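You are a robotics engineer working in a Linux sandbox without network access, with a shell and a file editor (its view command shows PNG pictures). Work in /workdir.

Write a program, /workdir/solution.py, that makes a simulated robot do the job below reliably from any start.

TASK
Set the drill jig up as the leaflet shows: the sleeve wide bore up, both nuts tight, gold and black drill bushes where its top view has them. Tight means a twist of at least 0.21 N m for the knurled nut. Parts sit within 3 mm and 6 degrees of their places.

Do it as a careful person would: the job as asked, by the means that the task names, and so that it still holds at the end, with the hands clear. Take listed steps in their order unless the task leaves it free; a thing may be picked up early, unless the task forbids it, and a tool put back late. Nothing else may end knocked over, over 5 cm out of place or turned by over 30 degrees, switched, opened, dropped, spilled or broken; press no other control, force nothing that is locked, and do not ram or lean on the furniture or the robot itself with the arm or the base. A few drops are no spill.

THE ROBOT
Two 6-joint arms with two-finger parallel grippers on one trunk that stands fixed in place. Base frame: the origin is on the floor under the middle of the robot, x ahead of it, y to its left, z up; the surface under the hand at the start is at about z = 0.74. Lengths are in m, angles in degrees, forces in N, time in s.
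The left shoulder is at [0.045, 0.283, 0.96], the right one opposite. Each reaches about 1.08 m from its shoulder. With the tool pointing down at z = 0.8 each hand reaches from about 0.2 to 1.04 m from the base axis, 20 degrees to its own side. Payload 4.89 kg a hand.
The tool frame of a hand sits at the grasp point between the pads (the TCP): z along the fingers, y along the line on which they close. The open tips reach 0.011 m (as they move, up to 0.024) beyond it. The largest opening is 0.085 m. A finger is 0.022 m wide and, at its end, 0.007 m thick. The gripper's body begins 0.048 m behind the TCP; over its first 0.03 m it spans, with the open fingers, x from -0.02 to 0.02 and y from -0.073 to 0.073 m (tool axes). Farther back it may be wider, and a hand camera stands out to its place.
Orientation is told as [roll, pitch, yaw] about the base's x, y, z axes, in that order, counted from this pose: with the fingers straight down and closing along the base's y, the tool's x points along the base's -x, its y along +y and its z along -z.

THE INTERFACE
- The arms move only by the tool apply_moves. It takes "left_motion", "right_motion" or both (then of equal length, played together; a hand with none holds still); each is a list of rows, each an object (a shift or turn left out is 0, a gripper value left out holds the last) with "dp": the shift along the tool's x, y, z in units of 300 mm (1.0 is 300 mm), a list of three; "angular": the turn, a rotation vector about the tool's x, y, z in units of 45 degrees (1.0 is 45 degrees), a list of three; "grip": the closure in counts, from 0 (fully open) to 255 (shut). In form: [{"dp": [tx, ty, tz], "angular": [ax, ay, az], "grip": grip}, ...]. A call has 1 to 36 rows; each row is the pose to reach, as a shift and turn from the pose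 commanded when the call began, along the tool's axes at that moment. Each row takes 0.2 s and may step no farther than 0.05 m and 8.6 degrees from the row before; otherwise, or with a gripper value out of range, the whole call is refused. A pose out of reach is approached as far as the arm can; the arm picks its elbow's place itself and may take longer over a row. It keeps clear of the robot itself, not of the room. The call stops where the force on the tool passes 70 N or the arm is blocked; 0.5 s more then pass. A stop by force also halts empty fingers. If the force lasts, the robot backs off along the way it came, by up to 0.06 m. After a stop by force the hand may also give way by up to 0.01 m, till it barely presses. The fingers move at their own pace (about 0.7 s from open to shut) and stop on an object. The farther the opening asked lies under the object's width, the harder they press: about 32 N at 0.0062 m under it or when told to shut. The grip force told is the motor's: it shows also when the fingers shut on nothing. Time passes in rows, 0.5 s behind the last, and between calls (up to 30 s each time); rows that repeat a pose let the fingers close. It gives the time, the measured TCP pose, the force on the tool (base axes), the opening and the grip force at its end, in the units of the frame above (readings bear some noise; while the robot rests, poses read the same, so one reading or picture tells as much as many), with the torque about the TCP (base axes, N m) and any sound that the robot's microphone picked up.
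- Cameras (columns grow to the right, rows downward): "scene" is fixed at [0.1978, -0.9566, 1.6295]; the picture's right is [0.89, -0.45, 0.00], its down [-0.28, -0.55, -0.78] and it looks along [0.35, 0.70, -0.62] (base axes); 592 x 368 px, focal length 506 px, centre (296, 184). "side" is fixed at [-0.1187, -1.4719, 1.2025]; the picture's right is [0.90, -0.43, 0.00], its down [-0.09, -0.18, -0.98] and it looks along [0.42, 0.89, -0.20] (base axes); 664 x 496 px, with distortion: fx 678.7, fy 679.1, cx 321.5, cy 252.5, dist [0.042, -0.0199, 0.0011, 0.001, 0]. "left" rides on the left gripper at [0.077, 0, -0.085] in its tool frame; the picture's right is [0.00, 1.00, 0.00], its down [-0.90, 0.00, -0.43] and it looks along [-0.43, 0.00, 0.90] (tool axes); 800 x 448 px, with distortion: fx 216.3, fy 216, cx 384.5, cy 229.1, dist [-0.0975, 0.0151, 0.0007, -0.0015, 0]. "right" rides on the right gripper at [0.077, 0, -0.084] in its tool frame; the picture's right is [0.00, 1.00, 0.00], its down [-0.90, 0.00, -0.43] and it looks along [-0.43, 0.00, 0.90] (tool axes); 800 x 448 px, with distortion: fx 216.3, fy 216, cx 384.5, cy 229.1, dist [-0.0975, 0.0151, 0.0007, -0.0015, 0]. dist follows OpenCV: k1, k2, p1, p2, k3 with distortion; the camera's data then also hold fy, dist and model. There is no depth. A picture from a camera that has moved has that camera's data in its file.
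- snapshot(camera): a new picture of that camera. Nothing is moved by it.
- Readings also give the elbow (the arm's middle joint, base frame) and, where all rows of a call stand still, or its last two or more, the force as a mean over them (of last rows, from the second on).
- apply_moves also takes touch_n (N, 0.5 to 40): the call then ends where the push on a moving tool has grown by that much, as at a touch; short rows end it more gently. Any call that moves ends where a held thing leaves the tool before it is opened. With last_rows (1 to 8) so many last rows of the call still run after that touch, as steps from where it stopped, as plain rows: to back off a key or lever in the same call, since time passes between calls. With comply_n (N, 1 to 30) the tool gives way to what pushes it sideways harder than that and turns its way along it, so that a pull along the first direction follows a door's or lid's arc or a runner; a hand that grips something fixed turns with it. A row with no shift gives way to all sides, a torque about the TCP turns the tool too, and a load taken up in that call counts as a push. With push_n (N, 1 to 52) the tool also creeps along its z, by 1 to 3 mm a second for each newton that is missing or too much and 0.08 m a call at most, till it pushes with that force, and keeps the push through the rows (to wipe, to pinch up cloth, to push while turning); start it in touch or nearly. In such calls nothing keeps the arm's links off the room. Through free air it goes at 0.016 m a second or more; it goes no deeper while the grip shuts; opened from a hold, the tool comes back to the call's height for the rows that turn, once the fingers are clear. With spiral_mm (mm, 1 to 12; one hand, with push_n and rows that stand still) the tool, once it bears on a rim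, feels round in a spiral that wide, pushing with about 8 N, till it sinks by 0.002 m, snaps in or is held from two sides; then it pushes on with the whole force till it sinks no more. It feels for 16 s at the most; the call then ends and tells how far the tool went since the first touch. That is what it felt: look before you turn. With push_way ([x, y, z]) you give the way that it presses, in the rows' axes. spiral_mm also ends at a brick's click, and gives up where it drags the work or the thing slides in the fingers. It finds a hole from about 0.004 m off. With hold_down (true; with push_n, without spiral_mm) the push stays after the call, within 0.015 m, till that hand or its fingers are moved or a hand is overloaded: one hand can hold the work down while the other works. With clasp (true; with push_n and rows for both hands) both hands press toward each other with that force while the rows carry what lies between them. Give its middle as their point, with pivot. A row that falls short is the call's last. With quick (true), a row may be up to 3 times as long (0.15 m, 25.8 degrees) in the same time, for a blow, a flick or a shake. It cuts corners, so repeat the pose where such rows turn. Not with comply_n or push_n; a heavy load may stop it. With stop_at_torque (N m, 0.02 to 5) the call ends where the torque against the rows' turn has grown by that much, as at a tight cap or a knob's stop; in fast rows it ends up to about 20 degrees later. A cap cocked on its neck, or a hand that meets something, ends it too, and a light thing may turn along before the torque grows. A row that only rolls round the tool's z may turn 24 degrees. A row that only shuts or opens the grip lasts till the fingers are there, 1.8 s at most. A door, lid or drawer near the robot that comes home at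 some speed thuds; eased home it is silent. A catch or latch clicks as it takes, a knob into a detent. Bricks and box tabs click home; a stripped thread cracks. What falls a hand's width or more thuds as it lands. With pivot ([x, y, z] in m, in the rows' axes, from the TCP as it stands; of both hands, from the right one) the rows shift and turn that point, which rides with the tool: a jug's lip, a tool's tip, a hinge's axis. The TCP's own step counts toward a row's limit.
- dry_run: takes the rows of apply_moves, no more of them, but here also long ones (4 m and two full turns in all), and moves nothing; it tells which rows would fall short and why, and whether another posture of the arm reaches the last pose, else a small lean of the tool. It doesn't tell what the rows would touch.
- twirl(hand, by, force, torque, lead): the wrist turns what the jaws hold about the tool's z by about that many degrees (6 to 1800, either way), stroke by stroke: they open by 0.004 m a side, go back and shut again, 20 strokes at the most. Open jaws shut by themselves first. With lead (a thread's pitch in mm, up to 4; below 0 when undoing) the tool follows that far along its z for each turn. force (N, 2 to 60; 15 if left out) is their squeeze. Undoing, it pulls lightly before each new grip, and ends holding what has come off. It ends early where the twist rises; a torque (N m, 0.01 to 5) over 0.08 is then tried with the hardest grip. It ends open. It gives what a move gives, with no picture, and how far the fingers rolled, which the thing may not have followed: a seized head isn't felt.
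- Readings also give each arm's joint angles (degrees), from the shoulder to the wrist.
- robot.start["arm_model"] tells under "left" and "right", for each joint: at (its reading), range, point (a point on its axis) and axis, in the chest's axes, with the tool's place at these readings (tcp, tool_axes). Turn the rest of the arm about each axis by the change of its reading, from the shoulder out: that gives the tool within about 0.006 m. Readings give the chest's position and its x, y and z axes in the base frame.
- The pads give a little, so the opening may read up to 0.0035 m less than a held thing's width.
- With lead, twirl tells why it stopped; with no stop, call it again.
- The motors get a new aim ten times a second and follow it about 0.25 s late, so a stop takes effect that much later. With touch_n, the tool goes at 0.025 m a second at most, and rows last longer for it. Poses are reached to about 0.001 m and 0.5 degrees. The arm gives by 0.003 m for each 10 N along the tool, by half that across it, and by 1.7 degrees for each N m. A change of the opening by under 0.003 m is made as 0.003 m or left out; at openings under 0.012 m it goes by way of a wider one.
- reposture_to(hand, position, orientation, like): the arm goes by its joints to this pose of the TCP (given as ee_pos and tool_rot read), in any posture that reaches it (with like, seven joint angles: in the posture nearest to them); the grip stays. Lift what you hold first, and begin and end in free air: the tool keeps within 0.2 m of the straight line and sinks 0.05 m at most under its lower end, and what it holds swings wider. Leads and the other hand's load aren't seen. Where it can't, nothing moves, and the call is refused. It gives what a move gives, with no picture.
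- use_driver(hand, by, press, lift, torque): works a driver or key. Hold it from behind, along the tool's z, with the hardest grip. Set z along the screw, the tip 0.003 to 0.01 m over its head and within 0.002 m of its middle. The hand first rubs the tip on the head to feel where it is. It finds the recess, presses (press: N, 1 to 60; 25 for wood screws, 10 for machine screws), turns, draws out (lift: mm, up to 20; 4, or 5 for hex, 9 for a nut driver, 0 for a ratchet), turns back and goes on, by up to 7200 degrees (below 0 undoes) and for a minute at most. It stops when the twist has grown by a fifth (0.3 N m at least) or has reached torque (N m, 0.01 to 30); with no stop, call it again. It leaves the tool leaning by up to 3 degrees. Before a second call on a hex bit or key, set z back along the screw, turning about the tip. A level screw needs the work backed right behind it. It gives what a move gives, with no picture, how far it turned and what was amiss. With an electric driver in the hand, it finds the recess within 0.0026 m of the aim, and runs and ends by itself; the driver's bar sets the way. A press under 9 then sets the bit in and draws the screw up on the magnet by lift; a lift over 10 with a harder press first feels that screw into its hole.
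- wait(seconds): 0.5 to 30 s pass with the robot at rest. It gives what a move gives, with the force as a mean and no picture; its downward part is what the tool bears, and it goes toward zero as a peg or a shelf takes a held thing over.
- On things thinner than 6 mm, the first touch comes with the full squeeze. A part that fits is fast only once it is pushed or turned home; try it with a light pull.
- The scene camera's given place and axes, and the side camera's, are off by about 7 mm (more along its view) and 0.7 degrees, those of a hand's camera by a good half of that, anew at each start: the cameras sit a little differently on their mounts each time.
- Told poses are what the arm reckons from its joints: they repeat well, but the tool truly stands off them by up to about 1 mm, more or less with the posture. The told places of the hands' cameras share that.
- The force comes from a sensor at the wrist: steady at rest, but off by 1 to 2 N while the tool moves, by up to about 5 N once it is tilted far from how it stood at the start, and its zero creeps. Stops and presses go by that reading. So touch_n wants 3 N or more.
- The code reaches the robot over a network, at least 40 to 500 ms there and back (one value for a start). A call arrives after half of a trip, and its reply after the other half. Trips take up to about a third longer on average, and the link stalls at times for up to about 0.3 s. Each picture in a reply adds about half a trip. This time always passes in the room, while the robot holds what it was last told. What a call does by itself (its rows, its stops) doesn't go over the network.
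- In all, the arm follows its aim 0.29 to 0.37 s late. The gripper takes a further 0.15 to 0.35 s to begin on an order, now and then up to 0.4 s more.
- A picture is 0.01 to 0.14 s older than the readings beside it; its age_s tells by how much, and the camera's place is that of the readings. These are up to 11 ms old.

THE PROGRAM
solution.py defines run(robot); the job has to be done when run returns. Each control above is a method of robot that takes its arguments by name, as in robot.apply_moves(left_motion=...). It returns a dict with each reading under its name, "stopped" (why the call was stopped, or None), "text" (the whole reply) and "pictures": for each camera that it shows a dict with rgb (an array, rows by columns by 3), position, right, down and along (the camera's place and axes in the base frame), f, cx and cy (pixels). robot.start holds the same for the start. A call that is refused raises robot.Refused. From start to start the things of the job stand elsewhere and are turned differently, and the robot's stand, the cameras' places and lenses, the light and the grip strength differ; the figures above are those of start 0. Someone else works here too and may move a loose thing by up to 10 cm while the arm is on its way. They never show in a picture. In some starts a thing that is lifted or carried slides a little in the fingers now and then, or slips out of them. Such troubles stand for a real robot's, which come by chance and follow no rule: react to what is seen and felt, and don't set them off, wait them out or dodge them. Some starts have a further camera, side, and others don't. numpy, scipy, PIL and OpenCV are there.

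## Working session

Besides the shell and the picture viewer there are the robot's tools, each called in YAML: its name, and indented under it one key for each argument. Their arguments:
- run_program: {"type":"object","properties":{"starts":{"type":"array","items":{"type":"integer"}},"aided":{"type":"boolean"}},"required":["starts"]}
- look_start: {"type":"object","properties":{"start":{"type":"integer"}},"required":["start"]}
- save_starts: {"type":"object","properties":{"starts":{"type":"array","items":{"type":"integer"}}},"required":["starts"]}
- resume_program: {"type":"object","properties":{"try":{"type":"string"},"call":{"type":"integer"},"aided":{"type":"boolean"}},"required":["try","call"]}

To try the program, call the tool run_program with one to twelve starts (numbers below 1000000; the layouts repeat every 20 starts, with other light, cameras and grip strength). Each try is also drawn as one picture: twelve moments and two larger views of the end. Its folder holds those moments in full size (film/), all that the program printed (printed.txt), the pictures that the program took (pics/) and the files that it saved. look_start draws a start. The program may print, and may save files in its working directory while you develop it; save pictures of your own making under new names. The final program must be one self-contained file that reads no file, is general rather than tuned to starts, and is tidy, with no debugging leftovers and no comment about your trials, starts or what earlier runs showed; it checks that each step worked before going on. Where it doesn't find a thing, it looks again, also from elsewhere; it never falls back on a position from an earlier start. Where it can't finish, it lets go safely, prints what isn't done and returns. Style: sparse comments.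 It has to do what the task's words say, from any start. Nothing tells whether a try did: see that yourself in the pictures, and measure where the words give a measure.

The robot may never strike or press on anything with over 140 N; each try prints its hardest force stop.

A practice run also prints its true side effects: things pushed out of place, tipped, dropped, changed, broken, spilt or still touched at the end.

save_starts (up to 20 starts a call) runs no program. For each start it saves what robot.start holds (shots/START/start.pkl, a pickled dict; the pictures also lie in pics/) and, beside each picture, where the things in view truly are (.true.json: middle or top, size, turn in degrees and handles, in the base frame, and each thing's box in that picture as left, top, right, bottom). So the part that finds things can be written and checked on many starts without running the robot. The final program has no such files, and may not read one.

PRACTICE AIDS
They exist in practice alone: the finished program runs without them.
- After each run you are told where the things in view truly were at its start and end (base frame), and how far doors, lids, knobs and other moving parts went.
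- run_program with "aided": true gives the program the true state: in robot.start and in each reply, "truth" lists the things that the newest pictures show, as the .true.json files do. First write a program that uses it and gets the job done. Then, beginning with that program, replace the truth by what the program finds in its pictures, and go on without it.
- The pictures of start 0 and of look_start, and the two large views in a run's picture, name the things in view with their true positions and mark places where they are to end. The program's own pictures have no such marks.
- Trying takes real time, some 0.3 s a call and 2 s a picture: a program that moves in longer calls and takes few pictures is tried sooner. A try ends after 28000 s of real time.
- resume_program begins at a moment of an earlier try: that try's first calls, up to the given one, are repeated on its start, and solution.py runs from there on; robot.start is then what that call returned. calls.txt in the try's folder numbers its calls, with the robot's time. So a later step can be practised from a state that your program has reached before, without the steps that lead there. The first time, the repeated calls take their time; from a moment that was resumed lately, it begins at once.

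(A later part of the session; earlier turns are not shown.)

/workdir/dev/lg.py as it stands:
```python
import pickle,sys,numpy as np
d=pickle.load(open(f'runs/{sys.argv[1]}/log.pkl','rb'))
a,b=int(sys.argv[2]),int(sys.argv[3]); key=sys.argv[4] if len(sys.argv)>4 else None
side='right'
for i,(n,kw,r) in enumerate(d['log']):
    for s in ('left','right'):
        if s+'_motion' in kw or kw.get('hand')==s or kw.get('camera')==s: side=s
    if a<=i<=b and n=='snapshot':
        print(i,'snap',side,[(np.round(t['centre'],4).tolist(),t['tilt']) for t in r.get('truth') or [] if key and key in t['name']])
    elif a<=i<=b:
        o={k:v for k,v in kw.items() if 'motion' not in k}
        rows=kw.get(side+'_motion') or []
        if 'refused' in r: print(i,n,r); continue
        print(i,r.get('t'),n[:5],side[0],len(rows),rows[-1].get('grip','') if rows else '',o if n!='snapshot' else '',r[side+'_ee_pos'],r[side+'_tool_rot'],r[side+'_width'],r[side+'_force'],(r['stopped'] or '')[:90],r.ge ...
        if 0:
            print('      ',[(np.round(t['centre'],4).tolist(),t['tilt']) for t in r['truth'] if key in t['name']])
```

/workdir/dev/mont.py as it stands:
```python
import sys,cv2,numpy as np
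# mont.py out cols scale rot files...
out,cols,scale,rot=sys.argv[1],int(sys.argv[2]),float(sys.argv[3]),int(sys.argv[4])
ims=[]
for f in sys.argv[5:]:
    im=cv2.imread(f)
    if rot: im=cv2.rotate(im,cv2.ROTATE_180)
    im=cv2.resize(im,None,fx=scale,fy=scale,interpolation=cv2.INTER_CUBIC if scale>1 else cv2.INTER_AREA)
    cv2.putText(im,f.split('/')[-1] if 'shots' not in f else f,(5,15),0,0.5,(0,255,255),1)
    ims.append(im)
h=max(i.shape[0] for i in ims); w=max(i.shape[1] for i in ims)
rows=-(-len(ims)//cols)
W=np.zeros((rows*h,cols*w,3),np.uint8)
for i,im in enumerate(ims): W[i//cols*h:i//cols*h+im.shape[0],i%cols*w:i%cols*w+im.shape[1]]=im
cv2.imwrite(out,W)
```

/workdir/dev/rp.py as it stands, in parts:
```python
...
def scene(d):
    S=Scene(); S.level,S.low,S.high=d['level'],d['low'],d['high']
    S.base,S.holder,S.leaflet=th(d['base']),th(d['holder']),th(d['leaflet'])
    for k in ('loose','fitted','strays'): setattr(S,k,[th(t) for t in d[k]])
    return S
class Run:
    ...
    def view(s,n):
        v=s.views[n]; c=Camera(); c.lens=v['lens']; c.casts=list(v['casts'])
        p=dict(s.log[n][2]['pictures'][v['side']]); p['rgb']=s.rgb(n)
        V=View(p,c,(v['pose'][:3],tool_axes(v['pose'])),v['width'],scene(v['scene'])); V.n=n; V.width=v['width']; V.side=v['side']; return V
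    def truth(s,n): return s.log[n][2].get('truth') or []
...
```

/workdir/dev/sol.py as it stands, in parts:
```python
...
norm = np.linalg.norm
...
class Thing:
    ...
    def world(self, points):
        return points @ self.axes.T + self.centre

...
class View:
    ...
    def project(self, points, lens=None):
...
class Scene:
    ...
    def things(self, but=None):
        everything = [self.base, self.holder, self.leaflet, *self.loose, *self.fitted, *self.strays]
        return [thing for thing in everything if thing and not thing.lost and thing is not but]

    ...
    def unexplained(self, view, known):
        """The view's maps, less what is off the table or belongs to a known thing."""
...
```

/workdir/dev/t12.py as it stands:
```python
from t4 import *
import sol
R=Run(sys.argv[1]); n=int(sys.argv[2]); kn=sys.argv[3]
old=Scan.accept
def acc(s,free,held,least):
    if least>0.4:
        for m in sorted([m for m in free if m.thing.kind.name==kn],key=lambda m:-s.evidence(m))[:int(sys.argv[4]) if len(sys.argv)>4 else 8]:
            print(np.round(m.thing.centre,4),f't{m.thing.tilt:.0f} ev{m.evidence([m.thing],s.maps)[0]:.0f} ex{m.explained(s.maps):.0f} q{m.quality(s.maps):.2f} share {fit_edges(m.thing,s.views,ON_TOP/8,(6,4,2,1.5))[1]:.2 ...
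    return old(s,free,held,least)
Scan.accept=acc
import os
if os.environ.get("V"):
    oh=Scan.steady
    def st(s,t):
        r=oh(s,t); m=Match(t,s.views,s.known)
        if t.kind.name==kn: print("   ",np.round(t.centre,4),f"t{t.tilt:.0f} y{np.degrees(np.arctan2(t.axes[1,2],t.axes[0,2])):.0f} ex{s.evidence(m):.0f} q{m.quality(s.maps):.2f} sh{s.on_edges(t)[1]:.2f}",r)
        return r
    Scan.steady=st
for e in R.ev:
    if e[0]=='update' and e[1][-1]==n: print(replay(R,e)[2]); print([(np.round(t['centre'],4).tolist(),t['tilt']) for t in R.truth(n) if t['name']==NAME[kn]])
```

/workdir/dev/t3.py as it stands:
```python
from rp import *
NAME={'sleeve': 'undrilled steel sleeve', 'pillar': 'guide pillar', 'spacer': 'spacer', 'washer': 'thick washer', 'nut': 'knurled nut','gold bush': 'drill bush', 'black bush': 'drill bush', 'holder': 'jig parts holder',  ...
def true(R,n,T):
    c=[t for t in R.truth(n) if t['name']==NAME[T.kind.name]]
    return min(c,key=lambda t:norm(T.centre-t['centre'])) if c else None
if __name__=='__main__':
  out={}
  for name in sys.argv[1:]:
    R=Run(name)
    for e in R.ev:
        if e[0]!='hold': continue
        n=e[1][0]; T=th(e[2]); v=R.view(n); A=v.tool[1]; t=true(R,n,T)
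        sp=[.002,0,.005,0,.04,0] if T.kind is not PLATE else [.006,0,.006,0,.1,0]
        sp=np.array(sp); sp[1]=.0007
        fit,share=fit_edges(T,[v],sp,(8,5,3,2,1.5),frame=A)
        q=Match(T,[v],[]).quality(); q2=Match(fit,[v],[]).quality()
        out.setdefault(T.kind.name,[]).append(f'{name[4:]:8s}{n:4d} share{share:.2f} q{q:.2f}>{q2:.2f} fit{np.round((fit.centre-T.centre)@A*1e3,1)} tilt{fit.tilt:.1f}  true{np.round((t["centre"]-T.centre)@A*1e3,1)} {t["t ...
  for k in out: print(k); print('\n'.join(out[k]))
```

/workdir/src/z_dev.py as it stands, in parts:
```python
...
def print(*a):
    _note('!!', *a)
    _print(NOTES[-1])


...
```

run_program:
  starts: [119,102,104,106,113]
  aided: true

```text
start 119: the program ran to its end; ended at 2145 s after 890 calls; force stops 0; side effects: none; picture: runs/014_start119/film.png
truly, at the start (base frame, m): undrilled steel sleeve middle [0.372, 0.343, 0.757], turned -125.0 degrees; jig plate middle [0.553, 0.51, 0.747], turned -175.0 degrees; guide pillar middle [0.616, -0.141, 0.779], turned -84.0 degrees; spacer middle [0.567, 0.335, 0.757], turned -146.0 degrees; thick washer middle [0.626, -0.222, 0.77], turned -84.0 degrees; guide pillar middle [0.621, -0.181, 0.779], turned -84.0 degrees; spacer middle [0.646, 0.322, 0.757], turned -91.0 degrees; thick washer middle [0.631, -0.262, 0.77], turned -84.0 degrees; drill bush middle [0.538, -0.073, 0.753], turned 42.0 degrees; drill bush middle [0.676, 0.017, 0.753], turned 57.0 degrees; drill bush middle [0.486, 0.113, 0.753], turned 68.0 degrees; drill bush middle [0.417, -0.045, 0.753], turned 13.0 degrees; knurled nut middle [0.695, -0.222, 0.75], turned 152.0 degrees; knurled nut middle [0.447, 0.052, 0.75], turned -174.0 degrees;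 jig parts holder middle [0.6, -0.203, 0.754], turned -84.0 degrees; drill jig base middle [0.587, 0.11, 0.784], turned -90.0 degrees
truly, at the end (base frame, m): undrilled steel sleeve middle [0.587, 0.11, 0.781], turned -122.0 degrees; jig plate middle [0.587, 0.11, 0.806], turned -89.0 degrees; guide pillar middle [0.587, 0.027, 0.782], turned -83.0 degrees; spacer middle [0.587, 0.163, 0.781], turned -79.0 degrees; thick washer middle [0.587, 0.057, 0.815], turned -15.0 degrees; guide pillar middle [0.587, 0.193, 0.782], turned -82.0 degrees; spacer middle [0.587, 0.058, 0.781], turned -29.0 degrees; thick washer middle [0.587, 0.162, 0.815], turned 109.0 degrees; drill bush middle [0.606, 0.091, 0.812], turned -35.0 degrees; drill bush middle [0.567, 0.129, 0.812], turned -11.0 degrees; drill bush middle [0.568, 0.091, 0.812], turned 47.0 degrees; drill bush middle [0.606, 0.129, 0.812], turned -108.0 degrees; knurled nut middle [0.587, 0.162, 0.826], turned 132.0 degrees; knurled nut middle [0.587, 0.058, 0.826], turned 155.0 degrees
#129 280s !! Trying again: the spacer slipped from the fingers.
#169 358s !! Trying again: the spacer slipped from the fingers.
#252 522s !! Trying again: the washer slipped from the fingers.
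#271 566s !! Trying again: the fingers did not close on the washer.
#287 594s !! Trying again: a finger met something beside the washer.
#300 617s !! Trying again: a finger met something beside the washer.
#335 722s !! Trying again: a finger met something beside the washer.
#370 811s !! Trying again: a finger met something beside the washer.
#451 989s !! Trying again: the washer slipped from the fingers.
#470 1024s !! Trying again: the washer slipped from the fingers.
#511 1101s !! Trying again: the nut slipped from the fingers.
#547 1325s !! The nut took a twist of 0.41 N m.
#586 1568s !! The nut took a twist of 0.40 N m.
#600 1597s !! The nut took a twist of 0.39 N m.
#617 1629s !! Trying again: the black bush slipped from the fingers.
#656 1699s !! Trying again: the gold bush slipped from the fingers.
#700 1781s !! Trying again: the gold bush slipped from the fingers.
#770 1906s !! Trying again: the black bush slipped from the fingers.
#817 2001s !! Trying again: the black bush slipped from the fingers.
#890 2144s end

start 102: the program ran to its end; ended at 1278 s after 506 calls; force stops 0; side effects: none; picture: runs/014_start102/film.png
truly, at the start (base frame, m): undrilled steel sleeve middle [0.341, 0.293, 0.757], turned 110.0 degrees; jig plate middle [0.573, 0.369, 0.747], turned 153.0 degrees; guide pillar middle [0.504, -0.203, 0.779], turned -123.0 degrees; spacer middle [0.451, 0.168, 0.757], turned -40.0 degrees; thick washer middle [0.461, -0.272, 0.77], turned -123.0 degrees; guide pillar middle [0.483, -0.236, 0.779], turned -123.0 degrees; spacer middle [0.33, 0.096, 0.757], turned 88.0 degrees; thick washer middle [0.439, -0.306, 0.77], turned -123.0 degrees; drill bush middle [0.647, -0.077, 0.753], turned -139.0 degrees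; drill bush middle [0.678, -0.262, 0.753], turned 136.0 degrees; drill bush middle [0.649, 0.008, 0.753], turned -49.0 degrees; drill bush middle [0.357, -0.05, 0.753], turned 32.0 degrees; knurled nut middle [0.382, -0.003, 0.75], turned 168.0 degrees; knurled nut middle [0.355, -0.421, 0.75], turned -146.0 degrees; g clamp middle [0.827, 0.43, 0.753], turned -78.0 degrees; leaflet middle [0.804, 0.012, 0.873], turned -94.0 degrees
truly, at the end (base frame, m): undrilled steel sleeve middle [0.486, 0.011, 0.781], turned 152.0 degrees; jig plate middle [0.487, 0.009, 0.806], turned 90.0 degrees; guide pillar middle [0.487, -0.073, 0.782], turned -124.0 degrees; spacer middle [0.487, 0.062, 0.781], turned -78.0 degrees; thick washer middle [0.487, -0.042, 0.815], turned -178.0 degrees; guide pillar middle [0.487, 0.093, 0.782], turned -124.0 degrees; spacer middle [0.487, -0.042, 0.781], turned 58.0 degrees; thick washer middle [0.488, 0.061, 0.815], turned -169.0 degrees; drill bush middle [0.468, 0.028, 0.812], turned -139.0 degrees; drill bush middle [0.506, -0.01, 0.812], turned 136.0 degrees; drill bush middle [0.506, 0.028, 0.812], turned -132.0 degrees; drill bush middle [0.468, -0.01, 0.812], turned 33.0 degrees; knurled nut middle [0.487, -0.042, 0.826], turned 142.0 degrees; knurled nut middle [0.487, 0.062, 0.826], turned -166.0 degrees
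#71 160s !! Trying again: the sleeve slipped from the fingers.
#194 403s !! Trying again: the spacer slipped from the fingers.
#332 807s !! The nut took a twist of 0.35 N m.
#371 1040s !! The nut took a twist of 0.34 N m.
#386 1066s !! The nut took a twist of 0.43 N m.
#404 1098s !! Trying again: the black bush slipped from the fingers.
#471 1216s !! Trying again: the black bush slipped from the fingers.
#506 1278s end

start 104: the program ran to its end; ended at 2233 s after 960 calls; force stops 0; side effects: none; picture: runs/014_start104/film.png
truly, at the start (base frame, m): undrilled steel sleeve middle [0.531, 0.069, 0.757], turned 15.0 degrees; jig plate middle [0.61, 0.307, 0.747], turned 152.0 degrees; guide pillar middle [0.706, -0.23, 0.779], turned -89.0 degrees; spacer middle [0.5, 0.16, 0.757], turned -54.0 degrees; thick washer middle [0.709, -0.312, 0.77], turned -89.0 degrees; guide pillar middle [0.707, -0.27, 0.779], turned -89.0 degrees; spacer middle [0.789, 0.094, 0.757], turned 42.0 degrees; thick washer middle [0.71, -0.352, 0.77], turned -89.0 degrees; drill bush middle [0.788, -0.32, 0.753], turned 101.0 degrees; drill bush middle [0.588, -0.327, 0.753], turned 116.0 degrees; drill bush middle [0.715, -0.407, 0.753], turned -72.0 degrees; drill bush middle [0.544, -0.026, 0.753], turned 81.0 degrees; knurled nut middle [0.825, -0.025, 0.75], turned -67.0 degrees; knurled nut middle [0.787, -0.393, 0.75], turned 30.0 degrees; jig parts holder middle [0.685, -0.29, 0.754], turned -89.0 degrees; drill jig base middle [0.687, -0.04, 0.784], turned -90.0 degrees
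truly, at the end (base frame, m): undrilled steel sleeve middle [0.687, -0.039, 0.781], turned 15.0 degrees; jig plate middle [0.687, -0.04, 0.806], turned 90.0 degrees; guide pillar middle [0.687, -0.123, 0.782], turned -108.0 degrees; spacer middle [0.687, 0.012, 0.781], turned -72.0 degrees; thick washer middle [0.687, -0.091, 0.815], turned -50.0 degrees; guide pillar middle [0.687, 0.043, 0.782], turned -89.0 degrees; spacer middle [0.687, -0.092, 0.781], turned 81.0 degrees; thick washer middle [0.688, 0.012, 0.815], turned -14.0 degrees; drill bush middle [0.706, -0.059, 0.812], turned 61.0 degrees; drill bush middle [0.668, -0.021, 0.812], turned 114.0 degrees; drill bush middle [0.704, -0.026, 0.821], turned -46.0 degrees; drill bush middle [0.668, -0.059, 0.812], turned 109.0 degrees; knurled nut middle [0.687, -0.092, 0.826], turned -96.0 degrees; knurled nut middle [0.687, 0.012, 0.826], turned 25.0 degrees
#69 163s !! Trying again: the sleeve slipped from the fingers.
#111 245s !! Trying again: the pillar slipped from the fingers.
#175 368s !! Trying again: the spacer slipped from the fingers.
#226 471s !! Trying again: the spacer slipped from the fingers.
#272 557s !! Trying again: the washer slipped from the fingers.
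#350 846s !! The nut took a twist of 0.34 N m.
#380 913s !! Trying again: the nut slipped from the fingers.
#414 1128s !! The nut took a twist of 0.34 N m.
#434 1162s !! The nut took a twist of 0.40 N m.
#452 1191s !! Trying again: the black bush slipped from the fingers.
#555 1415s !! Trying again: the gold bush slipped from the fingers.
#615 1534s !! Trying again: the gold bush slipped from the fingers.
#701 1705s !! Trying again: the black bush slipped from the fingers.
#716 1734s !! Trying again: the black bush is not in its seat.
#730 1762s !! Trying again: the black bush is not in its seat.
#743 1788s !! Trying again: the black bush is not in its seat.
#756 1815s !! Trying again: the black bush is not in its seat.
#770 1843s !! Trying again: the black bush is not in its seat.
#783 1870s !! Trying again: the black bush is not in its seat.
#796 1897s !! Trying again: the black bush is not in its seat.
#809 1923s !! Trying again: the black bush is not in its seat.
#822 1951s !! Trying again: the black bush is not in its seat.
#837 1980s !! Trying again: the black bush is not in its seat.
#850 2006s !! Trying again: the black bush is not in its seat.
#863 2033s !! Trying again: the black bush is not in its seat.
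#876 2059s !! Trying again: the black bush is not in its seat.
#889 2086s !! Trying again: the black bush is not in its seat.
#902 2113s !! Trying again: the black bush is not in its seat.
#915 2138s !! Trying again: the black bush is not in its seat.
#928 2165s !! Trying again: the black bush is not in its seat.
#941 2191s !! Trying again: the black bush is not in its seat.
#954 2218s !! Trying again: the black bush is not in its seat.
#957 2224s !! Not done, because a step failed again and again. Still to fit: black bush.
#960 2233s end

start 106: the program ran to its end; ended at 2216 s after 842 calls; force stops 0; side effects: none; picture: runs/014_start106/film.png
truly, at the start (base frame, m): undrilled steel sleeve middle [0.305, 0.216, 0.757], turned -83.0 degrees; jig plate middle [0.473, 0.458, 0.747], turned 34.0 degrees; guide pillar middle [0.537, -0.092, 0.779], turned -76.0 degrees; spacer middle [0.529, 0.207, 0.757], turned 82.0 degrees; thick washer middle [0.557, -0.172, 0.77], turned -76.0 degrees; guide pillar middle [0.546, -0.131, 0.779], turned -76.0 degrees; spacer middle [0.288, 0.11, 0.757], turned 71.0 degrees; thick washer middle [0.567, -0.211, 0.77], turned -76.0 degrees; drill bush middle [0.336, -0.064, 0.753], turned 143.0 degrees; drill bush middle [0.537, -0.025, 0.753], turned 5.0 degrees; drill bush middle [0.536, 0.07, 0.753], turned 129.0 degrees; drill bush middle [0.282, 0.024, 0.753], turned 81.0 degrees; knurled nut middle [0.399, -0.214, 0.75], turned -69.0 degrees; knurled nut middle [0.341, -0.176, 0.75], turned -87.0 degrees; jig parts holder middle [0.529, -0.156, 0.754], turned -76.0 degrees; leaflet middle [0.724, -0.019, 0.873], turned -87.0 degrees
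truly, at the end (base frame, m): undrilled steel sleeve middle [0.437, 0.06, 0.781], turned -41.0 degrees; jig plate middle [0.437, 0.06, 0.806], turned 90.0 degrees; guide pillar middle [0.437, 0.143, 0.782], turned 50.0 degrees; spacer middle [0.438, 0.112, 0.781], turned 178.0 degrees; thick washer middle [0.437, 0.009, 0.815], turned -17.0 degrees; guide pillar middle [0.437, -0.023, 0.782], turned -62.0 degrees; spacer middle [0.437, 0.009, 0.781], turned 100.0 degrees; thick washer middle [0.438, 0.112, 0.815], turned -14.0 degrees; drill bush middle [0.456, 0.041, 0.812], turned -1.0 degrees; drill bush middle [0.418, 0.079, 0.812], turned -79.0 degrees; drill bush middle [0.418, 0.041, 0.812], turned 100.0 degrees; drill bush middle [0.456, 0.079, 0.812], turned 66.0 degrees; knurled nut middle [0.437, 0.112, 0.826], turned -89.0 degrees; knurled nut middle [0.437, 0.008, 0.826], turned -116.0 degrees
#69 182s !! Trying again: the sleeve slipped from the fingers.
#113 270s !! Trying again: the pillar slipped from the fingers.
#157 394s !! Trying again: the pillar slipped from the fingers.
#193 480s !! Trying again: the pillar is no longer where it was.
#197 490s !! Trying again: the right arm did not get there: stopped in row 5 (right hand): the arm was blocked; the commanded pose is now the measured one.
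#202 498s !! Trying again: there is no room for a close look.
#215 528s !! Trying again: the pillar is no longer where it was.
#241 613s !! Trying again: there is no room for a close look.
#324 827s !! Trying again: the spacer slipped from the fingers.
#408 1009s !! Trying again: the washer slipped from the fingers.
#427 1057s !! Trying again: the washer slipped from the fingers.
#444 1090s !! Trying again: the washer slipped from the fingers.
#462 1123s !! Trying again: the fingers did not close on the washer.
#569 1516s !! The nut took a twist of 0.28 N m.
#624 1769s !! The nut took a twist of 0.32 N m.
#654 1819s !! The nut took a twist of 0.35 N m.
#694 1902s !! Trying again: the gold bush slipped from the fingers.
#740 1998s !! Trying again: the gold bush slipped from the fingers.
#842 2216s end

start 113: the program ran to its end; ended at 2323 s after 901 calls; force stops 0; side effects: none; picture: runs/014_start113/film.png
truly, at the start (base frame, m): undrilled steel sleeve middle [0.74, 0.323, 0.757], turned -48.0 degrees; jig plate middle [0.756, 0.508, 0.747], turned -80.0 degrees; guide pillar middle [0.708, -0.088, 0.779], turned -79.0 degrees; spacer middle [0.614, 0.349, 0.757], turned 56.0 degrees; thick washer middle [0.725, -0.168, 0.77], turned -79.0 degrees; guide pillar middle [0.716, -0.127, 0.779], turned -79.0 degrees; spacer middle [0.56, 0.254, 0.757], turned 21.0 degrees; thick washer middle [0.732, -0.207, 0.77], turned -79.0 degrees; drill bush middle [0.78, 0.13, 0.753], turned 114.0 degrees; drill bush middle [0.551, -0.194, 0.753], turned -58.0 degrees; drill bush middle [0.546, 0.047, 0.753], turned -176.0 degrees; drill bush middle [0.806, 0.058, 0.753], turned 134.0 degrees; knurled nut middle [0.632, -0.312, 0.75], turned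 42.0 degrees; knurled nut middle [0.583, -0.122, 0.75], turned 42.0 degrees; jig parts holder middle [0.697, -0.151, 0.754], turned -79.0 degrees; drill jig base middle [0.687, 0.11, 0.784], turned -90.0 degrees
truly, at the end (base frame, m): undrilled steel sleeve middle [0.687, 0.11, 0.781], turned -62.0 degrees; jig plate middle [0.688, 0.11, 0.806], turned -91.0 degrees; guide pillar middle [0.687, 0.027, 0.782], turned -56.0 degrees; spacer middle [0.687, 0.162, 0.781], turned 23.0 degrees; thick washer middle [0.686, 0.058, 0.815], turned -15.0 degrees; guide pillar middle [0.688, 0.193, 0.782], turned -44.0 degrees; spacer middle [0.688, 0.058, 0.781], turned -10.0 degrees; thick washer middle [0.687, 0.163, 0.815], turned -96.0 degrees; drill bush middle [0.669, 0.129, 0.812], turned 107.0 degrees; drill bush middle [0.706, 0.091, 0.812], turned 129.0 degrees; drill bush middle [0.668, 0.091, 0.812], turned -176.0 degrees; drill bush middle [0.707, 0.129, 0.812], turned 154.0 degrees; knurled nut middle [0.687, 0.162, 0.826], turned 152.0 degrees; knurled nut middle [0.687, 0.058, 0.826], turned 22.0 degrees
#67 182s !! Trying again: the sleeve slipped from the fingers.
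#127 322s !! Trying again: the pillar slipped from the fingers.
#184 482s !! Trying again: the pillar slipped from the fingers.
#254 646s !! Trying again: the spacer slipped from the fingers.
#295 734s !! Trying again: the plate slipped from the fingers.
#336 827s !! Trying again: the washer slipped from the fingers.
#381 929s !! Trying again: the washer slipped from the fingers.
#419 1009s !! Trying again: the nut slipped from the fingers.
#476 1268s !! The nut took a twist of 0.26 N m.
#497 1311s !! Trying again: the nut slipped from the fingers.
#600 1677s !! The nut took a twist of 0.30 N m.
#639 1740s !! The nut took a twist of 0.27 N m.
#678 1822s !! Trying again: the gold bush slipped from the fingers.
#761 2000s !! Trying again: the gold bush slipped from the fingers.
#826 2143s !! Trying again: the black bush slipped from the fingers.
#901 2323s end
```

```bash
cd /workdir; sed -n '/^#15[0-9] /,/^#29[0-9] /p' runs/014_start106/notes.txt | cut -c1-210; python3 dev/lg.py 014_start106 186 202 pillar | cut -c1-250
```

```text
#155 391s SAB pillar [452.3, -38.7, 830.8]
#157 394s  insert
#157 394s !! Trying again: the pillar slipped from the fingers.
#166 409s update 3 8.7s pillar [0.452, -0.039, 0.798] t0 q0.68
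#166 409s PLAN pillar q0.68 err[-0.2, -1.2, 0.1] tilt0/0 right [0.0, 0.0, 36.5] [0.0, 0.0, -45.0] [0.0, 0.0, -45.0] seat
#169 422s  sighted pillar [0.1, 0.1, 0.0] err[-0.1, -1.0, 0.1] tilt0/0
#181 446s  insert down[0.4, -0.2, 0.4]
#184 450s  sighted pillar [0.2, -0.2, 0.0] err[-0.1, -0.9, -0.2] tilt0/0
#189 463s update 2 3.2s 
#189 463s PLAN pillar q0.69 err[285.9, -198.3, 4.1] tilt0/90 right [-9.1, 0.0, 25.1] [0.0, 50.0, -75.0] [0.0, 50.0, -0.0] seat
#193 480s  sighted pillar NO err[285.9, -198.3, 4.1] tilt0/90
#193 480s !! Trying again: the pillar is no longer where it was.
#197 490s !! Trying again: the right arm did not get there: stopped in row 5 (right hand): the arm was blocked; the commanded pose is now the measured one.
#202 498s !! Trying again: there is no room for a close look.
#210 514s update 2 0.3s 
#210 514s PLAN pillar q0.69 err[285.9, -198.3, 4.1] tilt0/90 right [9.1, 0.0, 25.1] [-0.0, -50.0, 75.0] [-0.0, -50.0, -15.0] seat
#215 528s  sighted pillar NO err[285.9, -198.3, 4.1] tilt0/90
#215 528s !! Trying again: the pillar is no longer where it was.
#237 574s update 8 28.4s pillar [0.762, -0.241, 0.774] t0 q0.66
#241 613s !! Trying again: there is no room for a close look.
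#263 660s update 8 31.4s pillar [0.476, -0.042, 0.77] t90 q0.78
#271 706s update 3 3.6s 
#271 706s PLAN pillar q0.83 err[-0.6, -0.4, 0.1] tilt90/90 right [7.6, 0.0, 30.6] [0.0, 50.0, -91.0] [-0.0, -40.0, -75.0] seat
#274 717s  sighted pillar same err[-0.6, -0.4, 0.1] tilt90/90
#282 739s  insert down[-0.1, 0.7, 1.0]
#285 743s  sighted pillar [0.7, -0.9, 0.0] 
#291 758s update 2 1.7s 
186 snap right [([0.476, -0.042, 0.77], 90), ([0.437, -0.023, 0.782], 0)]
187 459.6 apply r 5  {} [0.8038, -0.3092, 0.9959] [0.0, 0.1, 0.2] 0.0852 [-0.2, -0.3, -0.5]   
188 462.7 apply r 10 0 {} [0.6793, -0.1597, 0.8954] [0.0, 0.1, 0.2] 0.0852 [0.0, -0.6, 0.0]   
189 snap right [([0.476, -0.042, 0.77], 90), ([0.437, -0.023, 0.782], 0)]
190 474.1 apply r 1  {} [0.6796, -0.1597, 0.9214] [0.0, 0.1, 0.2] 0.0852 [-0.1, -0.7, -0.3]   
191 478.8 apply r 18 180 {} [0.7741, -0.2878, 0.827] [0.3, 49.8, -75.1] 0.0247 [1.8, 0.0, -3.0]   
192 480.2 apply r 2  {} [0.7738, -0.2865, 0.8261] [-0.3, 50.1, -75.1] 0.0247 [2.2, 0.1, -2.9]   
193 snap right [([0.476, -0.042, 0.77], 90), ([0.437, -0.023, 0.782], 0)]
194 482.8 wait r 0  {'seconds': 1} [0.7739, -0.2865, 0.8261] [-0.2, 50.1, -75.1] 0.0247 [2.2, -0.2, -2.8]   
195 485.8 apply r 5  {'touch_n': 15} [0.7842, -0.3235, 0.8582] [-0.2, 50.1, -75.0] 0.0247 [1.7, 0.6, -3.1]   
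196 487.6 wait r 0  {'seconds': 1} [0.7842, -0.3237, 0.8581] [-0.3, 50.1, -75.1] 0.0247 [2.0, 0.8, -3.3]   
197 489.5 apply r 20 0 {} [0.7621, -0.2859, 0.8832] [0.3, 41.0, -56.0] 0.0852 [2.0, 0.0, -2.1] stopped in row 5 (right hand): the arm was blocked; the commanded pose is now the measured  
198 491.4 wait r 0  {'seconds': 1} [0.7621, -0.2861, 0.8832] [0.3, 41.0, -56.1] 0.0852 [2.2, 0.2, -2.2]   
199 493.8 apply r 6  {'touch_n': 15} [0.7488, -0.2887, 0.887] [-0.6, 41.6, -56.5] 0.0852 [2.2, 0.1, -2.2] stopped in row 3 (right hand): the arm was blocked (hand on something outside); the comman  
200 495.7 wait r 0  {'seconds': 1} [0.7487, -0.2886, 0.8873] [-0.6, 41.6, -56.5] 0.0852 [2.4, 0.1, -2.2]   
201 498.5 apply r 9 0 {} [0.7627, -0.3222, 0.8549] [0.2, 0.0, -30.1] 0.0852 [0.0, -0.6, 0.8]   
202 snap right [([0.476, -0.042, 0.77], 90), ([0.437, -0.023, 0.782], 0)]
```

```bash
cd /workdir; sed -n '/^#25[0-9] /,/^#44[0-9] /p' runs/014_start119/notes.txt | cut -c1-190; sed -n '/^#69[0-9] /,/^#75[0-9] /p' runs/014_start104/notes.txt | cut -c1-190; python3 dev/lg.py 014_start104 708 709 bush | cut -c1-250
```

```text
#250 519s SAB washer [590.6, 35.3, 852.7]
#252 522s  insert
#252 522s !! Trying again: the washer slipped from the fingers.
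#263 543s update 3 6.9s washer [0.59, 0.035, 0.817] t8 q0.99
#263 543s PLAN washer q0.99 err[-0.6, -0.1, -0.3] tilt8/11 left [0.0, 0.0, 23.0] [1.3, 8.1, 75.6] [0.0, 0.0, 30.0] table t0
#265 555s  sighted washer [0.1, 0.1, 0.0] err[-0.5, 0.0, -0.3] tilt8/11
#271 566s !! Trying again: the fingers did not close on the washer.
#280 581s update 3 1.4s washer [0.602, 0.029, 0.815] t0 q0.98
#280 581s PLAN washer q0.98 err[-0.1, -0.9, -2.4] tilt0/9 left [0.0, 0.0, 23.0] [0.0, 0.0, 15.0] [0.0, 0.0, -60.0] seat
#283 587s  sighted washer [-0.5, 0.4, 0.0] err[-0.6, -0.5, -2.4] tilt0/9
#287 594s !! Trying again: a finger met something beside the washer.
#294 606s update 2 1.0s 
#294 606s PLAN washer q0.97 err[-0.4, -0.4, -2.4] tilt0/9 left [0.0, 0.0, 23.0] [0.0, 0.0, 15.0] [0.0, 0.0, -60.0] seat
#296 610s  sighted washer [-0.1, 0.0, 0.0] err[-0.5, -0.3, -2.4] tilt0/9
#300 617s !! Trying again: a finger met something beside the washer.
#321 661s update 8 55.9s washer [0.602, 0.03, 0.816] t8 q0.99 STRAY washer [0.911, 0.526, 0.75]
#329 707s update 3 3.9s  STRAY washer [0.911, 0.526, 0.75]
#329 707s PLAN washer q0.98 err[-0.4, -0.6, -2.4] tilt0/9 left [0.0, 0.0, 23.0] [0.0, 0.0, -150.0] [0.0, 0.0, -75.0] seat
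#331 715s  sighted washer [-1.0, -0.2, 0.0] err[-1.3, -0.9, -2.4] tilt0/9
#335 722s !! Trying again: a finger met something beside the washer.
#356 766s update 8 14.3s washer [0.602, 0.03, 0.816] t9 q0.98
#364 795s update 3 3.9s 
#364 795s PLAN washer q0.98 err[-0.0, -0.6, -2.4] tilt0/9 left [0.0, 0.0, 23.0] [0.0, 0.0, -150.0] [0.0, 0.0, -60.0] seat
#366 804s  sighted washer [-1.3, -0.5, 0.0] err[-1.4, -1.1, -2.4] tilt0/9
#370 811s !! Trying again: a finger met something beside the washer.
#391 856s update 8 12.6s washer [0.602, 0.03, 0.816] t7 q0.99
#399 884s update 3 1.2s 
#399 884s PLAN washer q0.96 err[0.0, -0.2, -2.4] tilt0/9 left [7.0, 0.0, 23.0] [0.0, 0.0, -15.0] [0.0, 0.0, -15.0] table t0
#401 894s  sighted washer [-0.3, -0.5, 0.0] err[-0.2, -0.7, -2.4] tilt0/9
#417 924s update 2 0.3s 
#417 924s PLAN washer q0.99 err[-0.4, 0.2, -0.4] tilt0/0 left [0.0, 0.0, 23.0] [0.0, 0.0, -60.0] [0.0, 0.0, -75.0] seat
#419 927s  sighted washer [-0.1, -0.1, 0.0] err[-0.4, 0.1, -0.4] tilt0/0
#431 952s  insert down[0.3, -0.6, 0.3]
#434 956s  sighted washer [-0.1, -0.9, 0.0] err[-0.6, 0.2, -0.6] tilt0/0
#440 969s update 2 0.7s 
#691 1685s  sighted black bush [-0.6, 0.2, 0.0] err[0.5, 0.9, -0.3] tilt0/0
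#699 1702s SAB black bush [707.2, -44.0, 860.9]
#701 1705s  insert
#701 1705s !! Trying again: the black bush slipped from the fingers.
#710 1720s update 3 1.2s black bush [0.708, -0.02, 0.812] t0 q0.95
#716 1734s feel right 5.5
#716 1734s !! Trying again: the black bush is not in its seat.
#725 1750s update 3 1.2s black bush [0.707, -0.021, 0.812] t0 q0.88
#730 1762s feel right 5.4
#730 1762s !! Trying again: the black bush is not in its seat.
#739 1779s update 3 1.0s black bush [0.707, -0.021, 0.812] t0 q0.93
#743 1788s feel right 5.4
#743 1788s !! Trying again: the black bush is not in its seat.
#752 1805s update 3 1.1s black bush [0.707, -0.022, 0.812] t0 q0.86
708 snap right [([0.706, -0.059, 0.812], 0), ([0.668, -0.021, 0.812], 0), ([0.707, -0.026, 0.821], 80), ([0.668, -0.059, 0.812], 0)]
709 1720.2 apply r 5 0 {} [0.6707, -0.0664, 0.8978] [0.0, -0.1, 30.1] 0.0848 [1.6, 1.6, -2.3]   
```

```bash
cd /workdir/dev; grep -n "^#[3-9][0-9] \|^#1[0-4][0-9] " ../runs/014_start106/notes.txt | cut -c1-420 | head -12; python3 rp.py 014_start106 2 1 186 189 193 202
```

```text
2:#39 89s feel left 0.6
3:#52 117s update 8 26.0s holder [0.529, -0.157, 0.75] t0 q0.00; sleeve [0.305, 0.216, 0.758] t0 q0.89; pillar [0.546, -0.132, 0.779] t0 q0.75; pillar [0.537, -0.093, 0.779] t0 q0.69; spacer [0.288, 0.11, 0.758] t0 q0.82; spacer [0.529, 0.207, 0.758] t0 q0.76; plate [0.474, 0.458, 0.747] t0 q0.00; washer [0.566, -0.211, 0.77] t0 q0.82; washer [0.556, -0.173, 0.77] t0 q0.79; nut [0.34, -0.176, 0.75] t0 q0.97; nut [0.3
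4:#58 157s update 2 2.6s 
5:#58 157s PLAN sleeve q0.95 err[-0.2, 0.1, 0.6] tilt0/0 left [0.0, 0.0, 9.4] [0.0, 0.0, 60.0] [0.0, 0.0, 59.9] seat
6:#60 163s  sighted sleeve [0.1, -0.6, 0.0] err[-0.1, -0.5, 0.6] tilt0/0
7:#67 178s SAB sleeve [364.7, 145.9, 850.2]
8:#69 182s  insert
9:#69 182s !! Trying again: the sleeve slipped from the fingers.
10:#78 197s update 3 1.9s sleeve [0.34, 0.141, 0.758] t0 q0.97
11:#78 197s PLAN sleeve q0.97 err[-0.1, 0.1, 0.6] tilt0/0 left [0.0, 0.0, 9.4] [0.0, 0.0, 15.0] [0.0, 0.0, 59.9] seat
12:#80 202s  sighted sleeve [0.6, 0.1, 0.0] err[0.5, 0.2, 0.6] tilt0/0
13:#92 229s  insert touch[0.1, 0.4, 0.2]
```

View /workdir/dev/m.png

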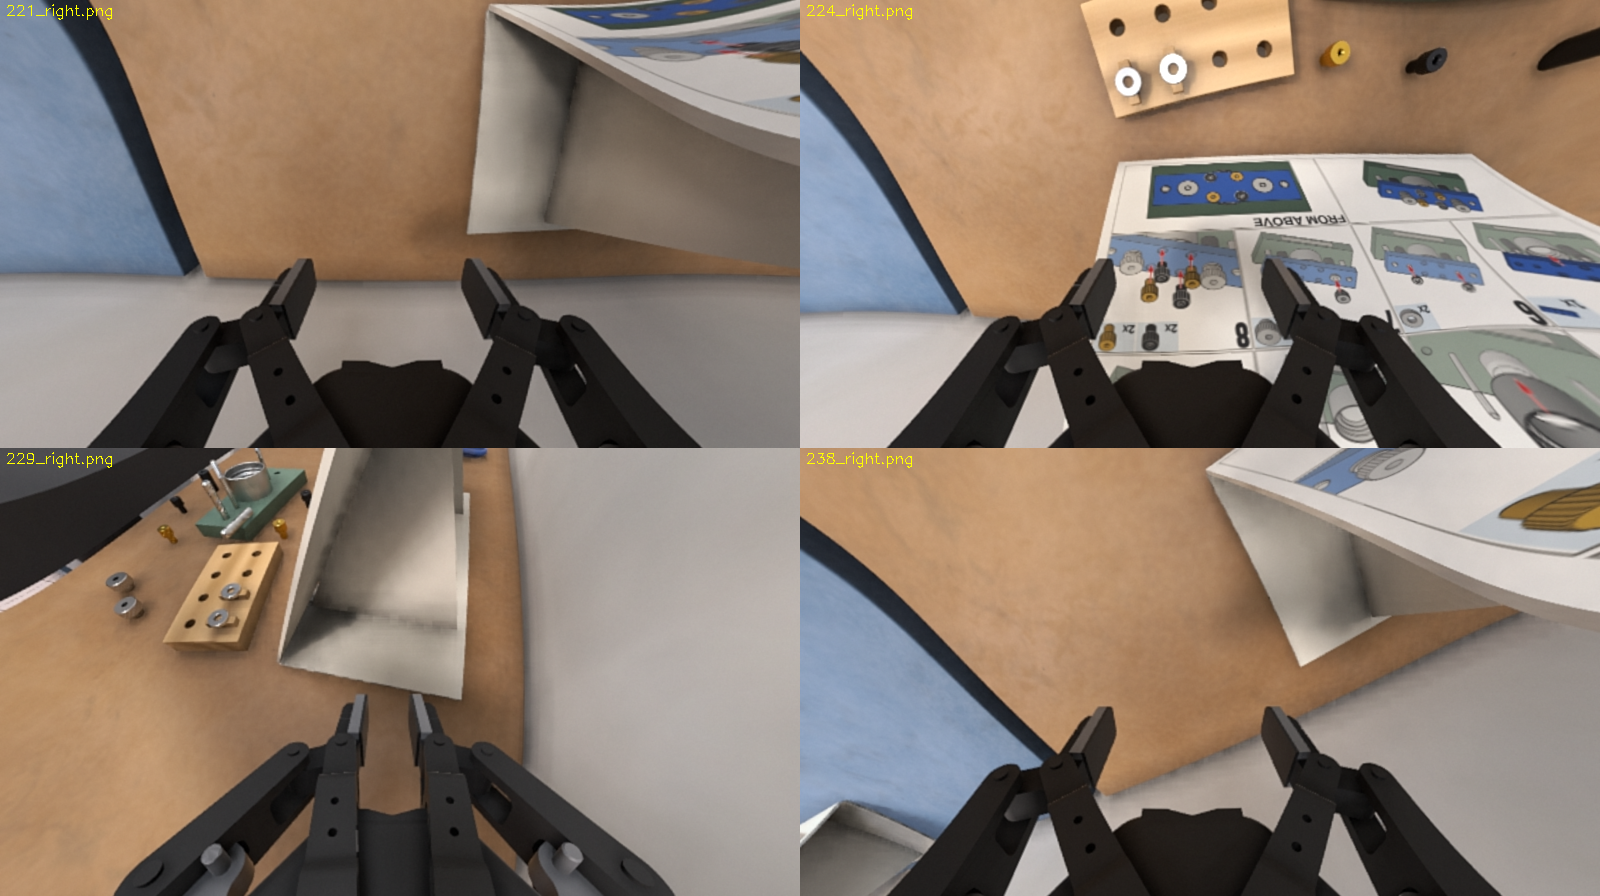

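```bash
cd /workdir/dev; grep -E "^#(1[0-4][0-9]) " ../runs/014_start106/notes.txt | cut -c1-200; python3 - <<'E'
from t4 import *
import glob
for f in sorted(glob.glob('../runs/01[0234]*/log.pkl')):
    R=Run(f.split('/')[2]); e=[e for e in R.ev if e[0]=='update'][0]; L=th(e[6]['leaflet'])
    tr=[t for n in R.views for t in R.truth(n) if t['name']=='leaflet']
    if tr:
        t=tr[0]; c=L.world(np.array([.15,0,0])); print(R.name,np.round((c-t['centre'])*1e3),t['size'],round(np.degrees(np.arctan2(L.axes[1,1],L.axes[0,1]))-180),t.get('turn'), np.round(e[6]['low'],2),np.round(e[6]['high'],2),np.round(e[6]['base'][1],2))
E
```

```text
#101 247s update 2 1.0s 
#101 247s PLAN pillar q0.84 err[-0.3, -1.7, 0.1] tilt0/0 right [0.0, 0.0, 36.5] [0.0, 0.0, -60.0] [0.0, 0.0, -60.0] seat
#103 252s  sighted pillar [-0.1, 0.5, 0.0] err[-0.4, -1.1, 0.1] tilt0/0
#111 267s SAB pillar [476.6, -51.3, 823.1]
#113 270s  insert
#113 270s !! Trying again: the pillar slipped from the fingers.
#122 287s update 3 3.2s 
#141 329s update 8 37.2s pillar [0.762, -0.24, 0.774] t0 q0.69
#147 372s update 2 2.5s 
#147 372s PLAN pillar q0.89 err[-0.2, -1.8, 0.1] tilt0/0 right [0.0, 0.0, 36.5] [0.0, 0.0, -60.0] [0.0, 0.0, -60.0] seat
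#149 378s  sighted pillar [-0.1, 0.7, 0.0] err[-0.4, -1.1, 0.1] tilt0/0
010_start10 [-22.  -3.  -1.] [0.42, 0.193, 0.265] -85 None [ 0.35 -0.64] [0.95 0.56] [ 0.59 -0.04  0.75]
010_start2 [-20.   1.  -1.] [0.42, 0.193, 0.265] -94 None [ 0.25 -0.59] [0.85 0.61] [0.49 0.01 0.75]
010_start6 [-21.  -1.  -1.] [0.42, 0.193, 0.265] -87 None [ 0.2  -0.54] [0.8  0.66] [0.44 0.06 0.75]
010_start8 [-20.  -5.  -1.] [0.42, 0.193, 0.265] -85 None [ 0.4  -0.64] [1.   0.56] [ 0.64 -0.04  0.75]
010_start9 [-21.   5.  -1.] [0.42, 0.193, 0.265] -95 None [ 0.45 -0.49] [1.05 0.71] [0.69 0.11 0.75]
012_start11 [-22.   4.  -1.] [0.42, 0.193, 0.265] -96 None [ 0.4  -0.64] [1.   0.56] [ 0.64 -0.04  0.75]
012_start12 [-22.  -8.  -1.] [0.42, 0.193, 0.265] -84 None [ 0.4  -0.64] [1.   0.56] [ 0.64 -0.04  0.75]
012_start13 [-21.   0.  -1.] [0.42, 0.193, 0.265] -95 None [ 0.45 -0.49] [1.05 0.71] [0.69 0.11 0.75]
012_start16 [-19.   8.  -1.] [0.42, 0.193, 0.265] -102 None [ 0.35 -0.49] [0.95 0.71] [0.59 0.11 0.75]
012_start18 [-20.   2.  -1.] [0.42, 0.193, 0.265] -96 None [ 0.45 -0.49] [1.05 0.71] [0.69 0.11 0.75]
013_start12 [-21.  -8.  -1.] [0.42, 0.193, 0.265] -83 None [ 0.4  -0.64] [1.   0.56] [ 0.64 -0.04  0.75]
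013_start13 [-21.   0.  -1.] [0.42, 0.193, 0.265] -95 None [ 0.45 -0.49] [1.05 0.71] [0.69 0.11 0.75]
013_start16 [-19.   8.  -1.] [0.42, 0.193, 0.265] -102 None [ 0.35 -0.49] [0.95 0.71] [0.59 0.11 0.75]
013_start19 [-21.  -8.  -1.] [0.42, 0.193, 0.265] -82 None [ 0.35 -0.49] [0.95 0.71] [0.59 0.11 0.75]
014_start102 [-20.   1.  -1.] [0.42, 0.193, 0.265] -94 None [ 0.25 -0.59] [0.85 0.61] [0.49 0.01 0.75]
014_start104 [-20.   0.  -1.] [0.42, 0.193, 0.265] -88 None [ 0.45 -0.64] [1.05 0.56] [ 0.69 -0.04  0.75]
014_start106 [-21.   2.  -0.] [0.42, 0.193, 0.265] -87 None [ 0.2  -0.54] [0.8  0.66] [0.44 0.06 0.75]
014_start113 [-20.   1.  -1.] [0.42, 0.193, 0.265] -95 None [ 0.45 -0.49] [1.05 0.71] [0.69 0.11 0.75]
014_start119 [-21.  -7.  -1.] [0.42, 0.193, 0.265] -82 None [ 0.35 -0.49] [0.95 0.71] [0.59 0.11 0.75]
```

```bash
cd /workdir/dev; cat > crop.py <<'E'
from t4 import *
R=Run(sys.argv[1]); P=np.array(eval(sys.argv[2])); k=float(sys.argv[3]); mat=sys.argv[4]
ns=[n for e in R.ev if e[0]=='update' and e[1][-1] in map(int,sys.argv[5:]) for n in e[1]]
S=scene([e for e in R.ev if e[0]=='update' and e[1][-1]==int(sys.argv[5])][0][5])
out=[]; size=min(300,1600//len(ns))
for n in ns:
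    v=R.view(n); c=v.project(P); M=np.array([[k,0,size/2-k*c[0]],[0,k,size/2-k*c[1]]])
    a=cv2.warpAffine(v.rgb,M,(size,size),flags=cv2.INTER_CUBIC).clip(0,255).astype(np.uint8); a[size//2-1:size//2+1,size//2-1:size//2+1]=(255,0,0)
    m=S.unexplained(v,[t for t in S.things(S.leaflet) if norm(t.centre-P)>.04])[mat]
    b=cv2.warpAffine(m*127+128,M,(size,size)).clip(0,255).astype(np.uint8)
    out.append(np.vstack([a,np.dstack([b]*3)]))
cv2.imwrite(os.environ.get('O','m.png'),np.hstack(out)[...,::-1])
E
O=a.png python3 crop.py 014_start106 "[0.762,-0.241,0.808]" 2 steel 141; O=b.png python3 crop.py 014_start106 "[0.476,-0.042,0.77]" 2 steel 122; python3 -c "
import cv2,numpy as np
a,b=cv2.imread('a.png'),cv2.imread('b.png'); c=np.zeros((a.shape[0]+b.shape[0],1600,3),np.uint8); c[:a.shape[0],:a.shape[1]]=a; c[a.shape[0]:,:b.shape[1]]=b; cv2.imwrite('m.png',c)"; python3 t12.py 014_start106 122 pillar; python3 t12.py 014_start106 141 pillar | cut -c1-200
```

```text
[ 0.4724 -0.0448  0.7793] t74 ev71 ex118 q0.15 share 0.11 0.25
[ 0.5419 -0.1508  0.7914] t35 ev34 ex34 q0.41 share 0.21 0.21
 | pillar 1.5mm t0/0 q0.69 | pillar LOST | gold bush 0.6mm t0/0 q0.96
[([0.476, -0.042, 0.77], 90), ([0.546, -0.131, 0.779], 0)]
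[ 0.3901 -0.2098  0.7662] t51 ev13 ex286 q0.06 share 0.00 0.04
[ 0.5561 -0.1817  0.7914] t35 ev43 ex218 q0.43 share 0.24 0.29
[ 0.4037 -0.2174  0.7662] t51 ev-19 ex217 q-0.04 share 0.06 0.14
[ 0.5618 -0.2094  0.7914] t35 ev45 ex133 q0.20 share 0.20 0.29
[0.6219 0.1423 0.7461] t90 ev118 ex118 q0.28 share 0.36 0.50
[0.6258 0.0657 0.7461] t90 ev102 ex102 q0.25 share 0.25 0.36
[ 0.6308 -0.032   0.7461] t90 ev101 ex101 q0.21 share 0.43 0.57
[0.6279 0.0261 0.7461] t90 ev99 ex99 q0.25 share 0.07 0.25
 | pillar 1.3mm t0/0 q0.71 | pillar 242.1mm t0/0 q0.69 | spacer 0.8mm t0/0 q0.86 | spacer 0.9mm t0/0 q0.76 | plate 0.5mm t0/0 q0.00 | washer 0.4mm t0/0 q0.83 | washer 0.5mm t0/0 q0.86 | nut 1.3mm t0/0
[([0.476, -0.042, 0.77], 90), ([0.546, -0.131, 0.779], 0)]
```

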